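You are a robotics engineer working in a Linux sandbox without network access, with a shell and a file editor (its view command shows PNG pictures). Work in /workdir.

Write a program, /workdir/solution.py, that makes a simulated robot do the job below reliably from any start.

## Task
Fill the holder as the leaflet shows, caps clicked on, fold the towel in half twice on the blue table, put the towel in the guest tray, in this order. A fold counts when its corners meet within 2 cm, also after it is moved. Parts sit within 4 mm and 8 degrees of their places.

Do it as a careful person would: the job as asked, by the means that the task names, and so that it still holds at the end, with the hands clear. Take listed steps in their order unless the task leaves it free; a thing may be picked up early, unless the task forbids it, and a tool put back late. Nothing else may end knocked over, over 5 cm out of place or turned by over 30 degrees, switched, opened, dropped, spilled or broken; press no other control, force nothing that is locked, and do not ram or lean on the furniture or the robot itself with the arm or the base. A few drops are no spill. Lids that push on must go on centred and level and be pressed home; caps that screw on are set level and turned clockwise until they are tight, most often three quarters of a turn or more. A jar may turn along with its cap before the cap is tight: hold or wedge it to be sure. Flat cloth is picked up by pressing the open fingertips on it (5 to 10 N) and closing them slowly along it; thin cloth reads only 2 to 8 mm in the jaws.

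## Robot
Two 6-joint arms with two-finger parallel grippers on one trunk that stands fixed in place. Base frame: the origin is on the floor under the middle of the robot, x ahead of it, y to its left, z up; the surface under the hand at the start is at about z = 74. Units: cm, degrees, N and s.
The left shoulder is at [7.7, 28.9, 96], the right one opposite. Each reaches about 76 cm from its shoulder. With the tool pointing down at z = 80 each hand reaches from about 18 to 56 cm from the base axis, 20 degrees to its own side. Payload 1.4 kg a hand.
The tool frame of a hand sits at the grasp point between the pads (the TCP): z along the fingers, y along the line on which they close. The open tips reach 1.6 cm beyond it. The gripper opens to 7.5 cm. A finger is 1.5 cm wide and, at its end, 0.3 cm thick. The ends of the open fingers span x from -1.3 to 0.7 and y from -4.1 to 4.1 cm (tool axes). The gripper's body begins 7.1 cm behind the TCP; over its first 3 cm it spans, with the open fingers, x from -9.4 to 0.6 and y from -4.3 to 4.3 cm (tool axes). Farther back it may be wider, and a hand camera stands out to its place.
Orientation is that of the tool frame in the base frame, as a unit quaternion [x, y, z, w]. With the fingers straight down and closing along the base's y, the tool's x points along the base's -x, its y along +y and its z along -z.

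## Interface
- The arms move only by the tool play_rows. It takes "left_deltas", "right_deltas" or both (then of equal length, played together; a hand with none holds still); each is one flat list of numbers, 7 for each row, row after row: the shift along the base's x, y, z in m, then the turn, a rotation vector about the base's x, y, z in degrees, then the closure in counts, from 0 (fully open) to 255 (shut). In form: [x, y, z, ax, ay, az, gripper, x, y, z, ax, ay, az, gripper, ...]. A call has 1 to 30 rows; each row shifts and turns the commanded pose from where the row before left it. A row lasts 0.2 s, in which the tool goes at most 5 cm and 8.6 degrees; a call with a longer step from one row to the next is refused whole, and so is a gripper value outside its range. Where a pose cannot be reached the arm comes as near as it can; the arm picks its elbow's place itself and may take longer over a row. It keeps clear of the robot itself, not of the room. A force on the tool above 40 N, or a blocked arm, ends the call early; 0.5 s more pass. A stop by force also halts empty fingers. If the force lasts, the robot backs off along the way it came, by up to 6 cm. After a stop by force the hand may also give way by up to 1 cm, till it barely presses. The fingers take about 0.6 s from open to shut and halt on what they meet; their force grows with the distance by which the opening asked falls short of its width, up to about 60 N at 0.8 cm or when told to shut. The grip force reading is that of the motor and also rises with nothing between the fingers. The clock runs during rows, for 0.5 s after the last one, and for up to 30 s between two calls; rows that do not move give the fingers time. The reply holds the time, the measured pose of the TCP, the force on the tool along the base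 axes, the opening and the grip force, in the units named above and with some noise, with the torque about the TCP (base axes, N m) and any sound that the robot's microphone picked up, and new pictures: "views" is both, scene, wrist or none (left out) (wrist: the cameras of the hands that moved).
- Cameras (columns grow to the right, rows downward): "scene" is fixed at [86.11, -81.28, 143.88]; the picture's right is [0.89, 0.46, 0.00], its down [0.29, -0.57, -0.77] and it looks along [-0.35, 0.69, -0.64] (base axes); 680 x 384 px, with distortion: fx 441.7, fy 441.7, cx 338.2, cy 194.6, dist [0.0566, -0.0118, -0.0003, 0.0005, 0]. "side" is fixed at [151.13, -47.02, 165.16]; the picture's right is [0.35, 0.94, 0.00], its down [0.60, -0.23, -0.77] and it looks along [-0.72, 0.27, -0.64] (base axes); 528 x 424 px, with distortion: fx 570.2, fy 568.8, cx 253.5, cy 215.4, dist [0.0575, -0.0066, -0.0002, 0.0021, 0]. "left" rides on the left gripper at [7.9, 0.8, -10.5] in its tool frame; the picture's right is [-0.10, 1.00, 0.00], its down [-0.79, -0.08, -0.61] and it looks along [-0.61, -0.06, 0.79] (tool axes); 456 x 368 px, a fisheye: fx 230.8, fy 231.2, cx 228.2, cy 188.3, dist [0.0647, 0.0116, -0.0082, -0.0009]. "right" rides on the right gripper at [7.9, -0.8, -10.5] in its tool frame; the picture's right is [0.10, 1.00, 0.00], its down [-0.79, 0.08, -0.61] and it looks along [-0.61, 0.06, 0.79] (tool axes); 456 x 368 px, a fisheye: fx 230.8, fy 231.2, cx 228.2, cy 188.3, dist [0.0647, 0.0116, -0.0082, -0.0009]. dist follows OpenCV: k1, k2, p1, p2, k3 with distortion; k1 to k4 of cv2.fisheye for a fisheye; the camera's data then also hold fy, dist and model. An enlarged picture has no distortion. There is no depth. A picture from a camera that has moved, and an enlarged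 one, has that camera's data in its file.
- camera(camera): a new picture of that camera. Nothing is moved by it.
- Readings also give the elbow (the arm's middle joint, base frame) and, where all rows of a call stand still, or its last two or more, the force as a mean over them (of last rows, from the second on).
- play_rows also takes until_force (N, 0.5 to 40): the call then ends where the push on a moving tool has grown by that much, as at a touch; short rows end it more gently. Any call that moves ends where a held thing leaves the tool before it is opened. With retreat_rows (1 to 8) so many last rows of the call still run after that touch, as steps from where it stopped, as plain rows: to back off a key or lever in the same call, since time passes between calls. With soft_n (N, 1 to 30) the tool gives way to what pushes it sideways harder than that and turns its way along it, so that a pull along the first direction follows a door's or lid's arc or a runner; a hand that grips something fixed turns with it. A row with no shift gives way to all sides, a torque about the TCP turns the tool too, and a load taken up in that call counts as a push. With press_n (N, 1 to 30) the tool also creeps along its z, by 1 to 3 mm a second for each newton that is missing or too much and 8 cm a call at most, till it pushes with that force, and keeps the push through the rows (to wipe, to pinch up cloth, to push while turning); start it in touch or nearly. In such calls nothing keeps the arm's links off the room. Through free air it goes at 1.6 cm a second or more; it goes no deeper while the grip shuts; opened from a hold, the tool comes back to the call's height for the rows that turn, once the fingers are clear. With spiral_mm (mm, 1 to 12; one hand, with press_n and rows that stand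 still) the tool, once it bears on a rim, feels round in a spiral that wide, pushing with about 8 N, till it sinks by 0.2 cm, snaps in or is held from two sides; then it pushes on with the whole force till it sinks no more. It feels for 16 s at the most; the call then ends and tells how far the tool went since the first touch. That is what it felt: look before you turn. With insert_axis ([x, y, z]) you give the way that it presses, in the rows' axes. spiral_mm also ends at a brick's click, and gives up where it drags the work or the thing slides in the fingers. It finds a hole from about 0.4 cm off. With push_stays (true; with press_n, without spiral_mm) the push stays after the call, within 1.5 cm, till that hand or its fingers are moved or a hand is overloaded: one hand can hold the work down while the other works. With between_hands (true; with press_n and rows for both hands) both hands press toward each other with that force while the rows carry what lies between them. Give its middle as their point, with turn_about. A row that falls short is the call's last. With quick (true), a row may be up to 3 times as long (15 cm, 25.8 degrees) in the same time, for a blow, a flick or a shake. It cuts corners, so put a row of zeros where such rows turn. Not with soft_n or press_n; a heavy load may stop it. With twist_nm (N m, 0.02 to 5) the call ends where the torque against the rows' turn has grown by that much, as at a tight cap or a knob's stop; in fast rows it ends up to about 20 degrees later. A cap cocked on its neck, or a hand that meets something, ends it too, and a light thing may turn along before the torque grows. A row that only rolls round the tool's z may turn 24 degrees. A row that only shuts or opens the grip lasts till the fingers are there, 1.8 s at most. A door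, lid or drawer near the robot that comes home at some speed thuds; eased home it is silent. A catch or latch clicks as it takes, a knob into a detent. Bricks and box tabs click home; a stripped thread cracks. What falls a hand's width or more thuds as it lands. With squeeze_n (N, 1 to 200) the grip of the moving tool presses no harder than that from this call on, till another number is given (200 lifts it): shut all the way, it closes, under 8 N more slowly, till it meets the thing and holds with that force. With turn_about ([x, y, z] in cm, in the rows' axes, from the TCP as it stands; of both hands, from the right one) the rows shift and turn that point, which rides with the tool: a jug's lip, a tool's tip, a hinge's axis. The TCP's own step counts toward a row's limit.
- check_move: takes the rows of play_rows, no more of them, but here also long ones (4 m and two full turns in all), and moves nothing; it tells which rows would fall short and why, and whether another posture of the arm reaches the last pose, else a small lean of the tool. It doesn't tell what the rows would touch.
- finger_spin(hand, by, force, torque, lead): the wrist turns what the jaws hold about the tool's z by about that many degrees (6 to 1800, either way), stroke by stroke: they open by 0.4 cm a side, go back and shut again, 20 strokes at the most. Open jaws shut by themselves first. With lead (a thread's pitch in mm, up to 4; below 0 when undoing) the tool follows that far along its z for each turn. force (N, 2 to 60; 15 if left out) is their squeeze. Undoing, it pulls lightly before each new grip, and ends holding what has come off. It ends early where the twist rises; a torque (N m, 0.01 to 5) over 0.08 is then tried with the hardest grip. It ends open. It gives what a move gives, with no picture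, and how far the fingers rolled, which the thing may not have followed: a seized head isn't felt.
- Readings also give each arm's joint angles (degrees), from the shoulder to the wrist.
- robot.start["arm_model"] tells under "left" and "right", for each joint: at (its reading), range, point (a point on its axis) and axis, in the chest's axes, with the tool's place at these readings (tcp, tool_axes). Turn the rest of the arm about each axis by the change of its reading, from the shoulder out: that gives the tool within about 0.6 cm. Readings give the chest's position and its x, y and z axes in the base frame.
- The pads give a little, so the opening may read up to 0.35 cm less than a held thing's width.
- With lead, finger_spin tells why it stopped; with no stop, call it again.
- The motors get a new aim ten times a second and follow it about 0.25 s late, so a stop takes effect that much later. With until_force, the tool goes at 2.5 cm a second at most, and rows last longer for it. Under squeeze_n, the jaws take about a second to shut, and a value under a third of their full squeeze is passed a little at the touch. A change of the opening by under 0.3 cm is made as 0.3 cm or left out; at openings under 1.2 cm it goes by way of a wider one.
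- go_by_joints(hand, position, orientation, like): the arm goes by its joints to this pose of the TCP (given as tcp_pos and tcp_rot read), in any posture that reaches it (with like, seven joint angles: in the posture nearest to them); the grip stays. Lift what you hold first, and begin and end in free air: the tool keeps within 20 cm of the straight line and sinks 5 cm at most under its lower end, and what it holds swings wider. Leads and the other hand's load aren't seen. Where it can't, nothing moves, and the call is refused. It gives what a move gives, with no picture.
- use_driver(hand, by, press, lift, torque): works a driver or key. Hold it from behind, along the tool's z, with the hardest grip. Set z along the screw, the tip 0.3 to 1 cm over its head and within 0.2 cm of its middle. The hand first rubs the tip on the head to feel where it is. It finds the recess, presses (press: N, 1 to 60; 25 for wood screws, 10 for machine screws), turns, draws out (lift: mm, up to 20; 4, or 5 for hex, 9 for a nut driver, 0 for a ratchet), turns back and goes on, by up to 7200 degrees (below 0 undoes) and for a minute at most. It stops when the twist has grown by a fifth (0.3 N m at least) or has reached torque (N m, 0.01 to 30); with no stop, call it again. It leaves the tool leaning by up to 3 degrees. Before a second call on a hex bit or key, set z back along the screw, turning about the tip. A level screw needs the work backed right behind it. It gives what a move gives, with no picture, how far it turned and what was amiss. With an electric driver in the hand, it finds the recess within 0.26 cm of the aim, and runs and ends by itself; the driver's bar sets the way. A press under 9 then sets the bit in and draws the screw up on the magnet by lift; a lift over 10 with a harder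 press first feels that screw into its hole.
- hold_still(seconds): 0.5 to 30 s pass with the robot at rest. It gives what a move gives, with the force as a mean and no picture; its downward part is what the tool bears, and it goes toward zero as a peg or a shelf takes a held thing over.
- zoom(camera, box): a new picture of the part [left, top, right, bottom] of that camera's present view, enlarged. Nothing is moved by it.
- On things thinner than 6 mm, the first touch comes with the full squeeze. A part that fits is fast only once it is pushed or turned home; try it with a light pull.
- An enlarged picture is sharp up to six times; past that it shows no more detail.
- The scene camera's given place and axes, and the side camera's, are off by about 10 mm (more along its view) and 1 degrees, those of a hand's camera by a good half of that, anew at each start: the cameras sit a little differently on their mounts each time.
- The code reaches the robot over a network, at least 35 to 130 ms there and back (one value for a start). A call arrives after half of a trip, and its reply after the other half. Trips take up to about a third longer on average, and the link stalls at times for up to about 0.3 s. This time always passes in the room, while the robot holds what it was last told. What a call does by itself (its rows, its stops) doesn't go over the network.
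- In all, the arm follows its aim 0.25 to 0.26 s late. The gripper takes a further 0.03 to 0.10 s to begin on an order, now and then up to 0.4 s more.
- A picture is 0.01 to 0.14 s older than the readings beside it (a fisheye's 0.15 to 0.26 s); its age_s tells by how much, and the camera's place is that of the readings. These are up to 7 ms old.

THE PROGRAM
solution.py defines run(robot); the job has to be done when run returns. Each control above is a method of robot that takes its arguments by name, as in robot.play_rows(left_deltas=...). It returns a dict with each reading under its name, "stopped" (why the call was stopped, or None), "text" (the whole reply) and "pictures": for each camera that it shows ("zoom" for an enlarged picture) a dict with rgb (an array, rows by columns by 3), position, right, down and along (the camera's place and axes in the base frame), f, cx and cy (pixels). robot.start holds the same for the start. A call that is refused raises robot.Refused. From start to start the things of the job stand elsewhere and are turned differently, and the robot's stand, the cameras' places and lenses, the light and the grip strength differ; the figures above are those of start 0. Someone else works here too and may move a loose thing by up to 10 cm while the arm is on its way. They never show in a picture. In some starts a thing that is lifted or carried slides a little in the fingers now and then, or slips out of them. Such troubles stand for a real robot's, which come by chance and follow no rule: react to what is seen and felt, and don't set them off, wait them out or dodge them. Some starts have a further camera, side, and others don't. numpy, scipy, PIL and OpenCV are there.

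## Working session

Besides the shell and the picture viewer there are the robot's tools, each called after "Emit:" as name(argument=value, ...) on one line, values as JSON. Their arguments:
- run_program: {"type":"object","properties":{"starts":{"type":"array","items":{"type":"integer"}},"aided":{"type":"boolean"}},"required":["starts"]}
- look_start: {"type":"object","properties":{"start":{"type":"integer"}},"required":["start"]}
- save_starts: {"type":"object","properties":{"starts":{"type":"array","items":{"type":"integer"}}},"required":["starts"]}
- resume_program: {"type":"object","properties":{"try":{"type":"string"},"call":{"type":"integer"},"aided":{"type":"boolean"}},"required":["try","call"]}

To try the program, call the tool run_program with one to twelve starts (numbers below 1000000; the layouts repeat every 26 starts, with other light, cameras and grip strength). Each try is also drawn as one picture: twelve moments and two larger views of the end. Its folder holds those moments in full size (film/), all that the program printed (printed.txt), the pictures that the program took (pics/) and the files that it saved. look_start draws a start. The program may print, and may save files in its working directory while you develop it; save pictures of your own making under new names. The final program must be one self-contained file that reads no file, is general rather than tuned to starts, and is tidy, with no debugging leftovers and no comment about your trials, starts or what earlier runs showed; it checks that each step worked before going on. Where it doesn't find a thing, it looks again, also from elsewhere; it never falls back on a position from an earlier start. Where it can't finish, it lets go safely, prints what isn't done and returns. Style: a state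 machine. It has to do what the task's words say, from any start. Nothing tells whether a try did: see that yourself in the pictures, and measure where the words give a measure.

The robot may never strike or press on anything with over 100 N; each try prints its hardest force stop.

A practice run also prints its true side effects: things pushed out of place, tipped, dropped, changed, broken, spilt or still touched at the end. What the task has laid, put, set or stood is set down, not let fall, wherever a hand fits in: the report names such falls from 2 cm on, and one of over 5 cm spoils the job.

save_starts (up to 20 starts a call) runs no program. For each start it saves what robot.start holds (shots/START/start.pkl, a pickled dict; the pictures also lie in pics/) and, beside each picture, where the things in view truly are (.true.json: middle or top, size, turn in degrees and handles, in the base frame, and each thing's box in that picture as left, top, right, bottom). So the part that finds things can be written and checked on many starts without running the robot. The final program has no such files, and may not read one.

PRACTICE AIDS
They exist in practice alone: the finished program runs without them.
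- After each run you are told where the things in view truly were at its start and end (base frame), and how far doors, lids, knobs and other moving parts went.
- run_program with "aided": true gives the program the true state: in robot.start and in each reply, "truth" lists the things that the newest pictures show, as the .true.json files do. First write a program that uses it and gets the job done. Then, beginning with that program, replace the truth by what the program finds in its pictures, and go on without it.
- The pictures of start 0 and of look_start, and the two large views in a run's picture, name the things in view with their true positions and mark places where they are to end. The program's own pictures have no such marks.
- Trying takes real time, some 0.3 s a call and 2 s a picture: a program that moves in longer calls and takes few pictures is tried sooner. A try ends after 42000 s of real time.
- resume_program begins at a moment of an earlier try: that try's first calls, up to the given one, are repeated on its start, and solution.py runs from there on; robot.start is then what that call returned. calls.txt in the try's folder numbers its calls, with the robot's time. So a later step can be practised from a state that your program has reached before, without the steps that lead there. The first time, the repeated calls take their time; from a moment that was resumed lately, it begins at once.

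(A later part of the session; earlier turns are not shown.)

```bash
cd /workdir && wc -l src/*.py dev.py rp.py && cat src/a_geometry.py src/b_vision.py
```

```text
   196 src/a_geometry.py
   418 src/b_vision.py
   171 src/c_calibration.py
   433 src/d_scene.py
   296 src/e_arm.py
   312 src/f_holder.py
   124 src/h_job.py
    70 dev.py
    31 rp.py
  2051 total
"""Fill the bottle holder, click the caps on, fold the towel twice and lay it in the guest tray.

The cameras calibrate the arms on the things that stand on the table; a state machine then works
through the job and looks after every step. Units: cm, degrees, N. Poses are 4 x 4 matrices.
"""
import cv2
import numpy as np
from scipy import ndimage
from scipy.spatial import cKDTree
from scipy.spatial.transform import Rotation

HANDS = ('left', 'right')
UP = np.array([0.0, 0.0, 1.0])
TABLE_Z = 74.0


class Trouble(Exception):
    """A step did not go as planned; the state machine decides what comes next."""


# ---------------------------------------------------------------------------------------------
# Geometry
# ---------------------------------------------------------------------------------------------

def norm(v):
    return np.linalg.norm(v, axis=-1)


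def unit(v):
    return v / (norm(v)[..., None] + 1e-12)


def wrap(degrees):
    return (degrees + 180) % 360 - 180


def azimuth(v):
    return np.degrees(np.arctan2(v[..., 1], v[..., 0]))


def level(degrees):
    """The level unit vector with this azimuth."""
    a = np.radians(degrees)
    return np.stack([np.cos(a), np.sin(a), 0 * a], -1)


def at_height(point, z):
    return np.array([point[0], point[1], z], float)


def shift(v):
    v = np.asarray(v, float)
    pose = np.tile(np.eye(4), v.shape[:-1] + (1, 1))
    pose[..., :3, 3] = v
    return pose


def turn(axis, degrees):
    """Rotation about x (0), y (1) or z (2); takes arrays of angles too."""
    a = np.radians(degrees)
    i, j = (axis + 1) % 3, (axis + 2) % 3
    pose = np.tile(np.eye(4), np.shape(a) + (1, 1))
    pose[..., i, i] = pose[..., j, j] = np.cos(a)
    pose[..., j, i] = np.sin(a)
    pose[..., i, j] = -np.sin(a)
    return pose


def twist(step):
    """Pose from a shift (first three numbers) and a rotation vector (last three)."""
    pose = shift(step[:3])
    pose[:3, :3] = Rotation.from_rotvec(step[3:], degrees=True).as_matrix()
    return pose


def difference(a, b):
    """Shift and rotation vector, along the base axes, that lead from pose a to pose b."""
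    spin = Rotation.from_matrix(b[..., :3, :3] @ np.swapaxes(a[..., :3, :3], -1, -2))
    return np.concatenate([b[..., :3, 3] - a[..., :3, 3], spin.as_rotvec(degrees=True)], -1)


def stepped(pose, step):
    """The pose, shifted and turned in place along the base axes."""
    moved = twist(step) @ pose
    moved[:3, 3] = pose[:3, 3] + step[:3]
    return moved


def between(a, b, shares):
    step = difference(a, b)
    return np.array([stepped(a, step * share) for share in shares])


def raised(pose, height):
    return shift(np.multiply.outer(height, UP)) @ pose


def carry(pose, points):
    return np.asarray(points, float) @ np.swapaxes(pose[..., :3, :3], -1, -2) + (
        pose[..., None, :3, 3] if pose.ndim > 2 else pose[:3, 3])


def place(pose):
    return pose[..., :3, 3]


def flat_pose(x, y, yaw, z=TABLE_Z):
    return shift([x, y, z]) @ turn(2, yaw)


def grid(*axes):
    return np.stack(np.meshgrid(*axes, indexing='ij'), -1).reshape(-1, len(axes)).astype(float)


inverse = np.linalg.inv
FINGERS_DOWN = np.diag([-1.0, 1.0, -1.0, 1.0])


def tool_pose(point, heading, tilt=0.0, roll=0.0):
    """Fingers down, then tilted so that they point toward the heading."""
    return shift(point) @ turn(2, heading) @ turn(1, -np.asarray(tilt)) @ turn(2, roll) @ FINGERS_DOWN


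class Linkage:
    """Kinematics of one arm: yaw, three pitches, a sideways swing and a roll."""

    AXES = (2, 1, 1, 1, 0, 2)
    OFFSETS = ((0, 0, 0), (2, 0, 0), (0, 0, 26.4), (24.5, 0, 6), (0, 0, -7.4), (0, 0, 0))
    TCP = np.array([4.4, 0, 16.63])
    # Mass (kg), the link that bears it and its place on that link.
    MASSES = ((1.2, 1, (0, 0, 13.2)), (0.9, 2, (12.2, 0, 3)), (0.45, 3, (0, 0, -3.7)),
              (0.4, 4, (0, 0, -3)), (0.55, 5, (-0.5, 0, -9)))
    STIFFNESS = np.radians([80, 80, 80, 10, 10, 10])

    def __init__(self, hand):
        self.side = 1 if hand == 'left' else -1
        self.base = np.array([6.0, 30.0 * self.side, 96.0])
        self.low = np.array([-160.5 - 12.5 * self.side, -88, -88, -178, -88, -118])
        self.high = np.array([160.5 - 12.5 * self.side, 118, 85, -2, 88, 118])

    def angles(self, reading):
        q, side = reading, self.side
        return np.array([-side * q[0], q[1], q[3] - 90, q[4] - 90, side * (q[5] - 90), side * q[6]])

    def links(self, angles):
        """Poses of the six links and of the tool."""
        pose, poses = shift(self.base), []
        for joint, (axis, offset) in enumerate(zip(self.AXES, self.OFFSETS)):
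            pose = pose @ shift(offset) @ turn(axis, angles[..., joint])
            poses.append(pose)
        return np.stack(poses + [pose @ FINGERS_DOWN @ shift(self.TCP)], -3)

    def tool(self, angles):
        return self.links(angles)[..., 6, :, :]

    def joint_axes(self, links):
        return np.stack([links[..., joint, :3, axis] for joint, axis in enumerate(self.AXES)], -2)

    def torques(self, angles):
        """What gravity asks of each joint, in N m."""
        links = self.links(angles)
        axes, total = self.joint_axes(links), np.zeros(angles.shape)
        for mass, link, point in self.MASSES:
            lever = place(links[..., link, :, :] @ shift(point))[..., None, :] - place(links)[..., :6, :]
            total += (np.cross(lever, -0.0981 * mass * UP) * axes).sum(-1) * (np.arange(6) <= link)
        return total

    def strain(self, angles, point, force):
        """How far the joints must be commanded past these angles to push on a point with this force."""
        links = self.links(angles)
        torques = (np.cross(point - place(links)[:6], force) * self.joint_axes(links)).sum(-1) / 100
        return torques / self.STIFFNESS

    def solve(self, pose):
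        """Joint angles for tool poses, and how many cm farther the arm could stretch."""
        wrist = place(pose @ shift(-self.TCP)) - self.base
        yaw = azimuth(wrist)
        m = turn(2, -yaw) @ pose @ FINGERS_DOWN
        swing = -np.arcsin(np.clip(m[..., 1, 2], -1, 1))
        pitch = np.arctan2(m[..., 0, 2], m[..., 2, 2])
        roll = np.arctan2(m[..., 1, 0], m[..., 1, 1])
        out = norm(wrist[..., :2]) - 2 + 7.4 * np.sin(pitch)
        high = wrist[..., 2] + 7.4 * np.cos(pitch)
        upper, fore = 26.4, np.hypot(24.5, 6)
        cosine = (out ** 2 + high ** 2 - upper ** 2 - fore ** 2) / (2 * upper * fore)
        bend = np.arccos(np.clip(cosine, -1, 1))
        shoulder = np.arctan2(out, high) - np.arctan2(fore * np.sin(bend), upper + fore * np.cos(bend))
        elbow = bend - np.pi / 2 + np.arctan2(6, 24.5)
        rest = np.degrees(np.stack([shoulder, elbow, pitch - shoulder - elbow, swing, roll], -1))
        return wrap(np.concatenate([np.asarray(yaw)[..., None], rest], -1)), upper + fore - np.hypot(out, high)

    def slack(self, angles):
        """Degrees left to the nearest joint limit."""
        return np.minimum(angles - self.low, self.high - angles).min(-1)


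# ---------------------------------------------------------------------------------------------
# Pictures
# ---------------------------------------------------------------------------------------------

GREEN, ORANGE, BLUE, PINK, PURPLE, WHITE, TABLE, YELLOW, BROWN, OTHER, DARK, UNSEEN = range(12)
BOTTLES = (GREEN, ORANGE, BLUE, PINK, PURPLE)
CAP = WHITE
NAMES = ('shampoo', 'hair oil', 'body wash', 'lotion', 'talc', 'cap')

# Each colour is a segment in the plane of log(R/G) and log(B/G), counted from the table's blue.
PALETTE = ((GREEN, (-0.20, -0.50), (-0.65, -0.68)), (GREEN, (-0.25, -0.35), (-0.55, -0.60)),
           (ORANGE, (0.66, -0.80), (0.85, -1.45)), (BLUE, (-0.33, 0.20), (-0.65, 0.33)),
           (PINK, (0.60, -0.04), (0.85, 0.05)), (PURPLE, (0.45, 0.27), (0.62, 0.46)),
           (WHITE, (0.19, -0.20), (0.27, -0.33)), (TABLE, (-0.06, 0.03), (0.04, -0.04)),
           (YELLOW, (0.39, -0.75), (0.50, -1.60)), (BROWN, (0.52, -0.36), (0.58, -0.66)),
           (OTHER, (0.30, -0.48), (0.34, -0.56)))
RING_COLOURS = ((GREEN, TABLE), (ORANGE, BROWN), (BLUE, TABLE), (PINK, PURPLE), (PURPLE, PINK, TABLE))

# Round things as (radius, height) from their foot.
BODY = ((1.45, 0.0), (1.6, 0.2), (1.6, 5.6), (1.28, 6.2))
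NECK = ((0.72, 6.2), (0.72, 7.0), (0.57, 7.2))
SHAKER = ((1.45, 0.0), (1.6, 0.2), (1.6, 6.2), (1.5, 6.6))
LID = ((1.25, 0.0), (1.25, 1.55), (1.1, 1.7))
RING = ((2.2, 0.0),)
CIRCLE = level(np.arange(0.0, 360.0, 10.0))


def colour_table():
    chroma = grid(*[(np.arange(256) - 128) / 64] * 2)
    distance = np.full((len(chroma), DARK), 9.0)
    for colour, start, end in PALETTE:
        along = np.subtract(end, start)
        share = np.clip((chroma - start) @ along / (along @ along), 0, 1)
        distance[:, colour] = np.minimum(distance[:, colour], norm(chroma - start - share[:, None] * along))
    return distance.argmin(1).astype(np.uint8).reshape(256, 256)


COLOUR_TABLE = colour_table()


class View:
    """A picture with its lens, its camera's pose and a colour label for each pixel."""

    def __init__(self, picture, blue=None):
        u, _, vt = np.linalg.svd(np.c_[picture['right'], picture['down'], picture['along']])
        self.given = shift(picture['position'])
        self.given[:3, :3] = u @ vt
        self.pose = self.given
        self.focal = np.array([picture['f'], picture.get('fy', picture['f'])], float)
        self.centre = np.array([picture['cx'], picture['cy']], float)
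        self.fisheye = picture.get('model') == 'fisheye'
        self.k = np.zeros(5) if picture.get('dist') is None else np.array(picture['dist'], float)
        self.image = cv2.GaussianBlur(picture['rgb'].astype(np.float32), (0, 0), 0.7)
        self.size = np.array(self.image.shape[1::-1])
        logs, light = np.log(self.image + 4), self.image.max(-1)
        chroma = logs[..., ::2] - logs[..., 1:2]
        self.blue = self.table_blue(chroma[::3, ::3].reshape(-1, 2), light[::3, ::3].ravel(), blue)
        index = np.clip((chroma - self.blue[:2]) * 64 + 128.5, 0, 255).astype(np.uint8)
        self.labels = COLOUR_TABLE[index[..., 0], index[..., 1]]
        dull = np.isin(self.labels, (WHITE, OTHER))
        dark = (light < self.blue[2] * np.where(dull, 0.62, 0.22)).astype(np.uint8)
        thick = cv2.morphologyEx(dark, cv2.MORPH_OPEN, np.ones((4, 4), np.uint8)) & dark
        if self.fisheye:
            # A small dark patch on its own is the shaded side of something white, not a part of the robot.
            _, patches, stats, _ = cv2.connectedComponentsWithStats(dark)
            small = (stats[:, 4] < 1000) & (np.bincount(patches.ravel(), thick.ravel()) > 0)
            dark[small[patches] & (self.labels == WHITE) & (light > 0.2 * self.blue[2])] = 0
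        self.labels[dark > 0] = OTHER
        self.labels[thick & dark > 0] = DARK

    @staticmethod
    def table_blue(chroma, light, known):
        """Chroma and brightness of the table in this picture: the reference for all colours."""
        guess = np.array([-0.21, 0.18, 105.0]) if known is None else known
        near = (norm(chroma - guess[:2]) < (0.2 if known is None else 0.06)) & (light > 40)
        if near.mean() < (0.03 if known is None else 0.08):
            return guess
        for _ in range(5):
            middle = np.median(chroma[near], 0)
            near = (norm(chroma - middle) < 0.09) & (light > 40)
        return np.r_[middle, np.median(light[near])]

    @property
    def eye(self):
        return self.pose[:3, 3]

    def scale(self, point):
        """Pixels to the cm at that point."""
        return self.focal[0] / norm(point - self.eye)

    def project(self, points):
        local = (np.asarray(points, float) - self.eye) @ self.pose[:3, :3]
        k, side = self.k, local[..., :2]
        if self.fisheye:
            radius = norm(side) + 1e-9
            angle = np.minimum(np.arctan2(radius, local[..., 2]), 1.5)
            xy = side * (angle * np.polyval(np.r_[k[::-1], 1], angle ** 2) / radius)[..., None]
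        else:
            xy = self.distort(np.clip(side / np.maximum(local[..., 2:], 1e-3), -9, 9))
        return xy * self.focal + self.centre

    def distort(self, xy):
        k, square = self.k, np.minimum((xy ** 2).sum(-1, keepdims=True), 2)
        radial = 1 + square * (k[0] + square * (k[1] + square * k[4]))
        return xy * (radial + 2 * (xy @ k[[3, 2]])[..., None]) + square * k[[3, 2]]

    def bearing(self, pixels):
        """Unit vectors in the camera's own axes."""
        seen = (np.asarray(pixels, float) - self.centre) / self.focal
        if self.fisheye:
            radius = angle = norm(seen)[..., None] + 1e-9
            for _ in range(8):
                angle = radius / np.polyval(np.r_[self.k[::-1], 1], angle ** 2)
            return np.concatenate([seen / radius * np.sin(angle), np.cos(angle)], -1)
        xy = seen
        for _ in range(6):
            xy = xy + seen - self.distort(xy)
        return unit(np.concatenate([xy, np.ones_like(xy[..., :1])], -1))

    def ray(self, pixels):
        return self.bearing(pixels) @ self.pose[:3, :3].T

    def on_plane(self, pixels, z):
        ray = self.ray(pixels)
        return self.eye + ray * (z - self.eye[2]) / ray[..., 2:]

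    @staticmethod
    def sample(image, pixels, fill=0, blend=cv2.INTER_LINEAR):
        flat = np.asarray(pixels, np.float32).reshape(-1, 2)
        rows = np.resize(flat, (len(flat) // 512 + 1, 512, 2))
        values = cv2.remap(image, rows, None, blend, borderMode=cv2.BORDER_CONSTANT, borderValue=(fill,) * 3)
        return values.reshape(-1, *image.shape[2:])[:len(flat)].reshape(np.shape(pixels)[:-1] + image.shape[2:])

    def label(self, pixels):
        return self.sample(self.labels, pixels, UNSEEN, cv2.INTER_NEAREST)

    def label_at(self, points):
        return self.label(self.project(points))

    def hull(self, points):
        return cv2.convexHull(self.project(points).astype(np.float32))[:, 0]


def solid(profile):
    return np.concatenate([CIRCLE * radius + height * UP for radius, height in profile])


def shape_of(kind):
    """Parts of a thing, each as profile, colours and the height under which it is ignored."""
    if kind == CAP:
        return [(LID, (WHITE,), -1)]
    if kind == PURPLE:
        return [(SHAKER, (PURPLE, WHITE), -1)]
    return [(BODY, (kind, WHITE) + (BROWN,) * (kind == ORANGE), -1), (NECK, (WHITE,), -1)]


def middle_of(kind):
    return UP * (0.85 if kind == CAP else 3.3)


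def width_of(kind):
    return 2.5 if kind == CAP else 3.2


def resting(kind, foot, heading=0.0, attitude=0.0):
    """The pose of a thing over this point, tipped toward the heading by the attitude (0: it stands)."""
    middle, angle = middle_of(kind), np.radians(attitude)
    height = middle[2] * abs(np.cos(angle)) + width_of(kind) / 2 * abs(np.sin(angle))
    return raised(shift(foot), height) @ turn(2, heading) @ turn(1, attitude) @ shift(-middle)


def hulls_of(view, shape, pose):
    return [view.hull(carry(pose, solid(profile))) for profile, _, _ in shape]


def inside(polygon, pixels, margin=0.0):
    """Which pixels lie in a convex polygon that has been grown by the margin."""
    sides = np.roll(polygon, -1, 0) - polygon
    outward = unit(np.c_[sides[:, 1], -sides[:, 0]])
    return ((pixels[:, None] - polygon) * outward).sum(-1).max(1) < margin


def silhouette(view, profile, pose, count):
    """Evenly spread points on a part's outline, in its own axes, and their normals in the picture."""
    points = solid(profile)
    pixels = view.project(carry(pose, points))
    start = cv2.convexHull(pixels.astype(np.float32), returnPoints=False)[:, 0]
    end = np.roll(start, -1)
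    sides = pixels[end] - pixels[start]
    way = np.r_[0, np.cumsum(norm(sides) + 1e-9)]
    steps = (np.arange(count) + 0.5) / count * way[-1]
    k = np.searchsorted(way, steps) - 1
    share = ((steps - way[k]) / (way[k + 1] - way[k]))[:, None]
    return points[start[k]] * (1 - share) + points[end[k]] * share, unit(np.c_[sides[k, 1], -sides[k, 0]])


def find_edges(view, pixels, normals, reach, colours):
    """How far along each normal the given colours end, and how clear that edge is (0 to 1)."""
    step = max(0.5, reach / 14)
    width = max(2, round(2.5 / step))
    count = int(reach / step) + width + 3
    way = np.arange(-count, count + 1) * step
    lines = pixels[:, None] + normals[:, None] * way[:, None]
    labels = view.label(lines)
    kernel = np.r_[np.ones(width), 0, -np.ones(width)] / width
    drop, plain = (ndimage.correlate1d(np.isin(labels, some).astype(float), kernel, axis=1, mode='nearest')
                   * (abs(way) <= reach) for some in (colours, colours[:1]))
    drop = np.where(drop.max(1, keepdims=True) > 0.7, drop, np.maximum(drop, plain))
    hidden = ndimage.correlate1d((labels >= DARK).astype(float), np.maximum(-kernel, 0), axis=1, mode='nearest')
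    best = (drop * (1 - 0.4 * (way / reach) ** 2)).argmax(1)
    slope = norm(np.gradient(view.sample(view.image, lines), axis=1))
    offset = way[best]
    for _ in range(3):
        weight = slope ** 2 * np.exp(-0.5 * ((way - offset[:, None]) / max(1.5, step * 1.2)) ** 2) + 1e-9
        offset = weight @ way / weight.sum(1)
    row = np.arange(len(pixels))
    return offset, np.clip((drop[row, best] - 0.4) / 0.4, 0, 1) * (hidden[row, best] < 0.6)


def trace(view, shape, pose, reach, covers):
    """A thing's visible outline: its points, their normals, the measured pixels and their weights."""
    hulls, found = hulls_of(view, shape, pose), []
    for index, (profile, colours, floor) in enumerate(shape):
        points, normals = silhouette(view, profile, pose, 24 if index else 48)
        pixels = view.project(carry(pose, points))
        keep = points[:, 2] > floor
        for hull in list(covers) + hulls[index + 1:]:
            keep &= ~inside(hull, pixels, 1.5)
        if keep.any():
            offset, weight = find_edges(view, pixels[keep], normals[keep], reach, colours)
            found.append((points[keep], normals[keep], pixels[keep] + normals[keep] * offset[:, None], weight))
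    return [np.concatenate(column) for column in zip(*found)]


def fit_outline(view, shape, pose, freedom, reach, covers=()):
    """Moves a thing within the given freedoms (steps of one sigma) till its outline fits the picture.

    Gives the pose, the share of the outline that fits, and the sum of the normals' outer products.
    """
    freedom = np.asarray(freedom, float)
    scale = view.scale(place(pose))
    amounts, nudges = np.zeros(len(freedom)), np.eye(len(freedom)) * 1e-3
    for pixels_off in (max(reach * scale, 3), max(reach * scale / 2.5, 2.5), max(0.12 * scale, 2)):
        outline = trace(view, shape, stepped(pose, amounts @ freedom), pixels_off, covers)
        if not outline or outline[3].sum() < 4:
            return pose, 0.0, np.zeros((2, 2))
        points, normals, measured, clear = outline
        misses = [((view.project(carry(stepped(pose, (amounts + nudge) @ freedom), points)) - measured)
                   * normals).sum(1) for nudge in np.vstack([0 * amounts, nudges])]
        slopes, change = (np.array(misses[1:]) - misses[0]).T / 1e-3, 0 * amounts
        for widen in (3, 2, 1, 1, 1, 1):
            miss = misses[0] + slopes @ change
            weight = clear / (1 + (miss / (widen * max(pixels_off / 3, 0.8))) ** 2) ** 2
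            normal = slopes.T @ (slopes * weight[:, None]) + np.eye(len(amounts))
            change = -np.linalg.solve(normal, amounts + slopes.T @ (weight * misses[0]))
        amounts = amounts + change
    good = clear * (abs(misses[0] + slopes @ change) < max(1.1, 0.09 * scale))
    return stepped(pose, amounts @ freedom), good.sum() / max(len(good), 24), (normals * good[:, None]).T @ normals


def spot(view, shape, pose, reach, covers=()):
    """Fits an outline by sliding it across the line of sight; a thing that lies is turned as well."""
    sight = unit(place(pose) - view.eye)
    across = unit(np.cross(sight, view.pose[:3, 1]))
    freedom = np.c_[5 * np.array([across, np.cross(sight, across)]), np.zeros((2, 3))]
    if abs(pose[2, 2]) < 0.5:
        freedom = np.r_[freedom, [[0, 0, 0, 0, 0, 15]]]
    return fit_outline(view, shape, pose, freedom, reach, covers)


def end_vote(view, kind, pose):
    """Looks at the end that faces the camera: 1 if it suits this pose, -1 if it is the other end, else 0.

    The foot of a cap shows its dark bore, the top of the shaker its six holes.
    """
    top = (view.eye - place(pose)) @ pose[:3, 2] > 0
    centre = middle_of(kind) * 2 * top
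    sight = view.eye - carry(pose, centre)
    sharpness = unit(sight) @ pose[:3, 2] * (1 if top else -1) * view.focal[0] / norm(sight)
    pixels = view.project(carry(pose, CIRCLE * np.array([0.4, 0.68, 0.8, 1.05])[:, None, None] + centre))
    if kind not in (CAP, PURPLE) or sharpness < (4 if kind == CAP else 6) or np.mean(view.label(pixels[3]) == kind) < 0.9:
        return 0
    light = np.log(view.sample(view.image, pixels).sum(-1) + 9)
    if kind == CAP:
        bore = np.median(light[3]) - np.median(light[0])
        marked = int(bore > 0.28) - int(abs(bore) < 0.1)
        return -marked if top else marked
    holes = abs(np.fft.rfft(light[1:3])[:, 6]).max() / 18
    marked = int(holes > 0.035) - int(holes < 0.02)
    return marked if top else -marked


def best_match(view, kind, pose, reach):
    """Slides a thing's mask over the labels near its pose: the best pose and its score."""
    scale = view.scale(place(pose))
    hulls = hulls_of(view, shape_of(kind), pose)
    corners, zoom = np.concatenate(hulls), min(1, 5 / scale)
    rim = max(2, round(0.5 * scale * zoom))
    origin = corners.min(0) - (rim + 1) / zoom
    size = np.ceil((corners.max(0) - origin) * zoom + rim + 2).astype(int)
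    if size.max() > 200 or size.min() < 5:
        return pose, -1.0
    masks = [cv2.fillConvexPoly(np.zeros(size[::-1], np.uint8), np.round((hull - origin) * zoom * 16).astype(np.int32),
                                1, shift=4) for hull in hulls]
    whole = np.max(masks, 0)
    inner = cv2.dilate(whole, np.ones((3, 3), np.uint8)) if rim > 2 else whole
    around = cv2.dilate(whole, cv2.getStructuringElement(cv2.MORPH_ELLIPSE, (2 * rim + 1,) * 2)) > inner
    span = int(reach * scale * zoom) + 1
    window = np.stack(np.meshgrid(np.arange(-span, size[0] + span), np.arange(-span, size[1] + span)), -1)
    labels = view.label(window / zoom + origin)

    def cover(mask, values):
        table = np.array([values.get(colour, 0) for colour in range(UNSEEN + 1)], np.float32)
        return cv2.matchTemplate(table[labels], mask.astype(np.float32), cv2.TM_CCORR) / max(mask.sum(), 1)

    if kind == CAP:
        nearby = {WHITE: 1.2, YELLOW: 0.8, OTHER: 0.6, BROWN: 0.4, DARK: 0.3, UNSEEN: 0.3}
        score = cover(whole, {WHITE: 1}) - cover(around, {**dict.fromkeys(BOTTLES, 0.2), **nearby})
    else:
        body = masks[0] > masks[1] if len(masks) > 1 else whole
        shades = {kind: 1, WHITE: 0.8, DARK: 0.3, OTHER: 0.3, BROWN: 0.9 * (kind == ORANGE)}
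        score = (np.minimum(cover(body, {kind: 2.5, BROWN: shades[BROWN]}), cover(body, shades))
                 - cover(around, {kind: 1.2, WHITE: 0.45, OTHER: 0.25, BROWN: 0.4}))
        if len(masks) > 1:
            score -= 0.25 * (1 - cover(masks[1], {WHITE: 1, OTHER: 0.7}))
    row, column = np.unravel_index(score.argmax(), score.shape)
    middle = carry(pose, middle_of(kind))
    moved = view.on_plane(view.project(middle) + np.array([column - span, row - span]) / zoom, middle[2])
    return shift(moved - middle) @ pose, float(score[row, column])


class Sighting:
    """A thing found in a picture, refined from a rough pose with the score of its mask."""

    def __init__(self, view, kind, pose, score):
        self.kind, self.height = kind, carry(pose, middle_of(kind))[2]
        pose, self.fit, self.spread = spot(view, shape_of(kind), pose, 0.5)
        self.pixel, self.quality = view.project(carry(pose, middle_of(kind))), self.fit * score
        self.heading, self.attitude = (azimuth(pose[:3, 2]), 90) if pose[2, 2] < 0.5 else (0, 0)

    def point(self, view):
        return view.on_plane(self.pixel, self.height)


def detect(view, kind, fallen=False):
    """All things of a kind that stand on the table or, if they may have fallen, lie there."""
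    _, _, stats, centres = cv2.connectedComponentsWithStats((view.labels == kind).astype(np.uint8))
    found, reach = [], 1.2 if kind == CAP else 3
    for area, centre in zip(stats[1:, 4], centres[1:]):
        if area < 8 or view.ray(centre)[2] > -0.12:
            continue
        point = view.on_plane(centre, TABLE_Z + middle_of(kind)[2])
        if norm(point[:2] - (25, 0)) > 85 or not 1.5 < area / view.scale(point) ** 2 < (14 if kind == CAP else 70):
            continue
        matches = [best_match(view, kind, shift(at_height(point, TABLE_Z)), reach)]
        if fallen and view.scale(point) * width_of(kind) > (16 if kind == CAP else 12):
            foot = at_height(view.on_plane(centre, TABLE_Z + width_of(kind) / 2), TABLE_Z)
            lying = [best_match(view, kind, resting(kind, foot, heading, 90), reach) for heading in range(0, 360, 15)]
            matches += sorted(lying, key=lambda match: -match[1])[:4]
        sightings = [Sighting(view, kind, pose, score) for pose, score in matches if score > (0.3 if fallen else 0.42)]
        found += [sighting for sighting in sightings if sighting.fit > 0.4]
    found.sort(key=lambda sighting: sighting.attitude / 900 - sighting.quality)
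    apart = 2 if kind == CAP else 4
    return [sighting for index, sighting in enumerate(found)
            if all(norm(sighting.point(view) - better.point(view)) > apart for better in found[:index])]


def match_plan(views, z, template, centre, reach, yaws, cell=0.5):
    """Searches for a flat pattern at height z. Gives x, y, yaw and the score of the best place.

    The template lists groups of points, each with the worth of the colours that may show there.
    """
    margin = int(max(norm(points).max() for points, _ in template) / cell) + 2
    count = 2 * int(reach / cell) + 1
    axis = (np.arange(count + 2 * margin) - margin - count // 2) * cell
    cells = grid(axis + centre[0], axis + centre[1], [z])
    labels = np.array([view.label_at(cells) for view in views])
    seen = np.maximum((labels < DARK).sum(0), 1)
    maps = []
    for _, values in template:
        table = np.array([values.get(colour, 0) for colour in range(UNSEEN + 1)], np.float32)
        maps.append((table[labels].sum(0) / seen).astype(np.float32).reshape(len(axis), -1))
    best = np.array([0, 0, 0, -np.inf])
    for yaw in yaws:
        score = np.zeros((count, count), np.float32)
        for (points, _), worth in zip(template, maps):
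            steps = np.round(points @ turn(2, yaw)[:2, :2].T / cell).astype(int) + margin
            score += sum(worth[i:i + count, j:j + count] for i, j in steps) / len(points)
        score = cv2.GaussianBlur(score, (3, 3), 0.6)
        i, j = np.unravel_index(score.argmax(), score.shape)
        if score[i, j] > best[3]:
            best = np.array([centre[0] + axis[i + margin], centre[1] + axis[j + margin], yaw, score[i, j]])
    return best[:3], best[3]


def fingertip(lights, guess, reach=34, fine=4):
    """The pixel of the very end of a finger: it is what stays dark in all pictures of its camera."""
    left, top = int(guess[0]) - reach, int(guess[1]) - reach
    patches = np.array([light[top:top + 3 * reach, left:left + 2 * reach] for light in lights])
    brightest, light = (cv2.resize(patch, None, fx=fine, fy=fine, interpolation=cv2.INTER_CUBIC)
                        for patch in (patches.max(0), patches.mean(0)))
    _, blobs = cv2.connectedComponents((brightest < 0.65).astype(np.uint8))
    sizes = np.bincount(blobs[-1], minlength=2)[1:]
    finger = blobs == sizes.argmax() + 1
    row = finger.any(1).argmax()
    if not sizes.any() or row < 5 * fine or finger[row:row + 6 * fine].sum() > 45 * fine ** 2:
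        return None
    column = int(np.flatnonzero(finger[row]).mean())
    corner = np.array([max(0, column - 7 * fine), row - 4 * fine])
    window = np.s_[corner[1]:row + 7 * fine, corner[0]:column + 7 * fine]
    near = cv2.dilate(finger.astype(np.uint8), np.ones((4 * fine + 1,) * 2, np.uint8))[window] > 0
    light = light[window]
    rows, columns = np.nonzero(near & (light < (np.median(light[~near]) + np.median(light[finger[window]])) / 2))
    end = rows <= rows.min() + 2 * fine
    tip = rows.min() + np.searchsorted(np.cumsum(np.bincount(rows[end] - rows.min())), fine * fine)
    return (corner + [columns[end].mean() + 0.5, tip + 0.5]) / fine - 0.5 + [left, top]
```

```bash
cd /workdir && cat src/e_arm.py
```

```text
# ---------------------------------------------------------------------------------------------
# Arms: shapes, routes and moves in true (calibrated) poses
# ---------------------------------------------------------------------------------------------

FULL_OPENING = 7.5
CEILING = TABLE_Z + 8.8
GUARD = 0.9
ROW_UNITS = np.array([100, 100, 100, 1, 1, 1])
# Degrees by which each joint's command must turn to take up the play that friction leaves.
PLAY = np.array([0.35, 0.7, 0.7, 0.7, 0.6, 0.6])


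def hand_balls(opening, side):
    """Balls (x, y, z, radius in tool axes) that fill the fingers, the gripper's body and the camera."""
    balls = [(8.6, 0.75 * side, -12, 1.6)] + [(x, 0, -12.2, 0.8) for x in (0, 2, 4, 6)]
    balls += [(-4.4, 0, z, 3.0) for z in (-11, -14, -17)]
    balls += [(x, y, -7.9, 1.4) for x in (-8.4, -5.8, -3.2, -0.7) for y in (-2.8, 0, 2.8)]
    for z, back in ((1.3, -0.5), (0.4, -1.4), (-0.7, -2.3), (-2, -3.2), (-3.6, -4.6), (-5.4, -8.6)):
        radius = max(0.3, 0.17 + 0.13 * (1.6 - z))
        for x in np.linspace(0.65 - radius, back + radius, int((0.65 - back) / 1.6) + 2):
            balls += [(x, sign * (opening / 2 + radius), z, radius) for sign in (-1, 1)]
    return np.array(balls, float)


def eased(count):
    """Shares of a way for so many rows, gentle at both ends."""
    share = np.arange(count + 1) / count
    return share + 0.6 * share * (1 - share) * (2 * share - 1)


class Link:
    """The connection to the robot, with its newest readings."""

    def __init__(self, robot):
        self.robot = robot
        self.readings = dict(robot.start)
        self.snaps = 0

    def call(self, control, **arguments):
        try:
            reply = getattr(self.robot, control)(**arguments)
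        except self.robot.Refused as refusal:
            raise Trouble(f'{control} was refused: {refusal}') from refusal
        self.readings.update(reply)
        self.snaps += 'snap' in str(reply.get('heard'))
        return reply

    def play(self, rows, **options):
        """Plays rows for one arm or both; gives the reply of the last call."""
        count = max(len(part) for part in rows.values())
        for start in range(0, count, 30):
            deltas = {f'{arm.hand}_deltas': [float(value) for value in np.ravel(part[start:start + 30])]
                      for arm, part in rows.items()}
            reply = self.call('play_rows', **deltas, **options)
            for arm, part in rows.items():
                arm.follow(np.array(part[start:start + 30], float), reply['stopped'] or '', 'press_n' in options)
            if reply['stopped']:
                break
        return reply


class Arm:
    def __init__(self, hand, link, scene):
        self.hand, self.link, self.scene = hand, link, scene
        self.calibration = scene.calibration
        self.linkage = self.calibration.linkages[hand]
        self.closure = 0.0
        self.drift = np.eye(4)
        self.command, self.lag, self.sense = self.read_pose, np.zeros(6), np.ones(6)
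        self.load = self.grasp = self.other = None

    def reading(self, name):
        return self.link.readings[f'{self.hand}_{name}']

    @property
    def angles(self):
        return self.linkage.angles(self.reading('joint angles'))

    @property
    def gap(self):
        return self.reading('finger_gap')

    @property
    def read_pose(self):
        pose = shift(self.reading('tcp_pos'))
        pose[:3, :3] = Rotation.from_quat(self.reading('tcp_rot')).as_matrix()
        return pose

    @property
    def pose(self):
        """Where the tool truly is."""
        error = self.calibration.true_links(self.hand, self.angles)[6] @ inverse(self.linkage.tool(self.angles))
        return self.drift @ error @ self.read_pose

    def follow(self, rows, stopped, pressed):
        """Keeps track of the commanded pose and closure through rows that have been played."""
        way = [self.command]
        for row in rows:
            way += [stepped(way[-1], row[:6] * ROW_UNITS * share) for share in (0.25, 0.5, 0.75, 1)]
        self.command, self.closure = way[-1], rows[-1, 6]
        if "row's line" in stopped:
            self.command = min(way, key=lambda pose: norm(place(pose) - place(self.read_pose)))
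        elif stopped or pressed:
            self.command = self.read_pose

    def catch_up(self):
        """In free air the tool rests near its command; where it does not, the command was misjudged."""
        step = difference(self.command, self.read_pose)
        astray = norm(step[:3]) > 0.9 or norm(step[3:]) > 3
        if astray:
            self.command = self.read_pose
        return astray

    def heading_to(self, point):
        return azimuth(point - self.linkage.base)

    def reach(self, poses):
        """Joint readings for true poses, and the slack that they leave."""
        return self.calibration.angles_for(self.hand, inverse(self.drift) @ poses)

    def balls(self, angles, opening, loaded=True, as_read=False):
        """Centres and radii of balls that fill the forearm, the hand and its load."""
        links = self.linkage.links(angles) if as_read else self.drift @ self.calibration.true_links(self.hand, angles)
        parts = [(2, np.array([[x, 0, 5, 3.8] for x in (0, 8, 16, 24)], float)),
                 (3, np.array([[0, 0, 0, 4], [5, 0, -7.4, 3.2]])), (6, hand_balls(opening, self.linkage.side))]
        if loaded and self.load is not None:
            heights = (0.85,) if self.load.kind == CAP else (1.2, 3.5, 5.8)
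            parts.append((6, np.c_[carry(self.grasp, np.outer(heights, UP)), np.full(len(heights), 1.7)]))
        centres = np.concatenate([carry(links[..., link, :, :], balls[:, :3]) for link, balls in parts], -2)
        return centres, np.concatenate([balls[:, 3] for _, balls in parts])

    def body_room(self, angles, opening):
        """Clearance from the robot's body, truly and as the robot's own guard reckons it."""
        centres, radii = self.balls(angles, opening)
        guarded = body_gap(self.balls(angles, opening, as_read=True)[0]) - GUARD
        return (np.minimum(body_gap(centres), guarded) - radii).min(-1)

    def room(self, angles):
        """Clearance in transit: above all loose things, and away from the leaflet and the robot."""
        centres, radii = self.balls(angles, self.gap)
        theirs, their_radii = self.other.balls(self.other.angles, self.other.gap)
        theirs, their_radii = theirs[their_radii > 1.3], their_radii[their_radii > 1.3]
        gap = np.minimum(centres[..., 2] - CEILING, self.scene.gap(centres, self.scene.things) - 1)
        gap = np.minimum(gap, (norm(centres[..., None, :] - theirs) - their_radii).min(-1) - 2)
        return np.minimum((gap - radii).min(-1), self.body_room(angles, self.gap))

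    def route(self, goal):
        """Joint waypoints from here to the goal angles that keep clear of everything."""
        start, shares = self.angles, np.linspace(0, 1, 13)[:, None]
        needed = min(0.8, *(self.room(np.array([start, goal])) - 0.4))
        if self.room(start + (goal - start) * shares).min() >= needed:
            return [start, goal]
        middle = self.calibration.true_links(self.hand, (start + goal) / 2)[6]
        heading, vias = self.heading_to(place(middle)), []
        for out, up, tilt in grid([0, -8, 8, -16, 16], [0, 4, 8, 14, 20], [0, 15, 35]):
            via, slack = self.reach(stepped(middle, np.r_[level(heading) * out + UP * up, level(heading - 90) * tilt]))
            if slack > 1:
                vias.append(via)
        for via in sorted(vias, key=lambda via: norm(via - start) + norm(via - goal)):
            if self.room(np.r_[start + (via - start) * shares, via + (goal - via) * shares]).min() >= needed:
                return [start, via, goal]
        raise Trouble(f'the {self.hand} arm has no free route')

    def rows(self, read_poses, opening=None):
        """Rows that lead through these poses (as read); the fingers go to the opening on the way."""
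        steps = difference(read_poses[:-1], read_poses[1:]) / ROW_UNITS
        closure = self.closure if opening is None else 255 * (1 - opening / FULL_OPENING)
        return np.c_[steps, np.full(len(steps), closure)]

    @staticmethod
    def row_count(read_poses, speed):
        """How many rows a finely sampled way needs at this speed (cm a row)."""
        steps = difference(read_poses[:-1], read_poses[1:])
        longest = np.maximum(norm(steps[:, :3]) / min(speed, 4.6), norm(steps[:, 3:]) / 8).max()
        return int(np.ceil(1.32 * longest * len(steps) + 1e-6))

    def play(self, rows, **options):
        """Plays rows; a stop that was not asked for is trouble."""
        reply = self.link.play({self: rows}, **options)
        stopped = reply['stopped'] or ''
        if stopped and ('left the tool' in stopped or 'until_force' not in options):
            raise Trouble(f'the {self.hand} arm stopped: {stopped}')
        return reply

    def travel(self, goal, opening=None):
        """Goes through free air to a pose above the loose things."""
        self.drift = np.eye(4)
        angles, slack = self.reach(goal)
        if slack < -1:
            raise Trouble(f'the {self.hand} arm cannot reach that pose')
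        self.lag = np.zeros(6)
        self.catch_up()
        self.pass_through(np.array(self.route(angles)), opening)
        if self.catch_up():
            self.line(goal)

    def pass_through(self, waypoints, opening):
        way = np.r_[0, np.cumsum(norm(np.diff(waypoints, axis=0)) + 1e-6)]
        ahead = difference(self.linkage.tool(waypoints[0]), self.command)

        def poses(shares):
            angles = np.stack([np.interp(shares * way[-1], way, joint) for joint in waypoints.T], -1)
            return np.array([stepped(pose, ahead * (1 - share)) for pose, share in zip(self.linkage.tool(angles), shares)])

        self.play(self.rows(poses(eased(self.row_count(poses(np.linspace(0, 1, 41)), 4.6))), opening))

    def aim_for(self, goal):
        """The joint angles to command for a true pose, given the lag that friction was seen to leave."""
        angles, slack = self.reach(goal)
        if np.min(slack) < -4:
            raise Trouble(f'the {self.hand} arm cannot reach that pose')
        return angles + self.lag

    def leg(self, start, end, speed):
        return between(start, end, eased(self.row_count(np.array([start, end]), speed)))[1:]

    def line_rows(self, goal, speed=2.5, opening=None):
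        poses = self.leg(self.command, self.linkage.tool(self.aim_for(goal)), speed)
        return self.rows(np.concatenate([[self.command], poses]), opening)

    def line(self, goal, speed=2.5, opening=None, **options):
        return self.play(self.line_rows(goal, speed, opening), **options)

    def pass_by(self, goals):
        """Goes through true poses that lie close together, one to a row."""
        return self.play(self.rows(np.concatenate([[self.command], self.linkage.tool(self.aim_for(np.array(goals)))])))

    def approach(self, goal, speed=2.0):
        """Comes down to a pose with each joint turning its usual way at the end, so that its lag repeats."""
        now, angles = self.linkage.solve(self.command)[0], self.aim_for(goal)
        if not self.lag.any():
            self.sense = np.sign(angles - self.aim_for(raised(goal, 1.0)))
            self.sense[[0, 4, 5]] = 1, -1, 1
        via, end = self.linkage.tool(np.array([angles - self.sense * np.maximum(self.sense * (angles - now), PLAY), angles]))
        self.play(self.rows(np.concatenate([[self.command], self.leg(self.command, via, 2), [via], self.leg(via, end, speed)])))
        if norm(self.miss(goal)) > 1.6:
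            raise Trouble(f'something holds the {self.hand} arm back')
        self.lag = angles - self.reach(self.pose)[0]

    def miss(self, goal):
        return place(self.pose) - place(goal)

    def push(self, start, point, forces):
        """From the command `start`, at which it just touches, the tool bears down on a point with these forces."""
        angles = self.linkage.solve(start)[0]
        strain = self.linkage.strain(angles, carry(start @ inverse(self.pose), point), -UP)
        count = self.row_count(self.linkage.tool(angles + np.outer(np.linspace(*forces, 5), strain)), 1.2)
        poses = self.linkage.tool(angles + np.outer(np.linspace(*forces, count + 1), strain))
        return self.play(self.rows(np.concatenate([[self.command], poses[1:]])))

    def grip(self, opening, rows=1, **options):
        closures = np.linspace(self.closure, 255 * (1 - opening / FULL_OPENING), rows + 1)[1:]
        return self.play(np.c_[np.zeros((rows, 6)), closures], **options)

    def lifted(self, pose, opening, loaded=True):
        """The pose straight above this one at which hand and load are over the loose things."""
        balls = hand_balls(opening, self.linkage.side)
        lowest = (carry(pose, balls[:, :3])[..., 2] - balls[:, 3]).min(-1)
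        if loaded and self.load is not None:
            lowest = np.minimum(lowest, place(pose @ self.grasp)[..., 2] - 0.5)
        return raised(pose, np.maximum(CEILING + 1.0 - lowest, 0))

    def rise(self):
        """Straight up out of the work, as far as needed and as far as the arm can."""
        pose = self.pose
        way = between(pose, self.lifted(pose, self.gap), np.linspace(0, 1, 11))
        way = way[:max(1, np.argmin(np.r_[self.reach(way)[1] > -2, False]))]
        if norm(place(way[-1]) - place(pose)) > 0.5:
            self.line(way[-1])

    def park(self):
        side = self.linkage.side
        home = tool_pose([20, 50 * side, 100], 55 * side, 15)
        if norm(place(self.pose) - place(home)) > 4:
            self.rise()
            self.travel(home)

    def look(self):
        """Takes a picture with the hand's camera and lets the scene take it in."""
        picture = self.link.call('camera', camera=self.hand)['pictures'][self.hand]
        return self.take_in(picture)

    def take_in(self, picture):
        calibration = self.calibration
        view = self.scene.view(self.hand, picture, self.angles)
        self.drift = np.eye(4)
        if self.gap > FULL_OPENING - 0.05:
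            calibration.add_fingertips(view, self.read_pose)
        covers = [] if self.load is None else hulls_of(view, shape_of(self.load.kind), self.pose @ self.grasp)
        view.seen = self.scene.observe(view, covers)
        calibration.aim(view)
        drift = twist(calibration.values[calibration.blocks[self.hand][calibration.DRIFT]])
        self.drift = view.pose @ drift @ inverse(view.pose)
        return view
```

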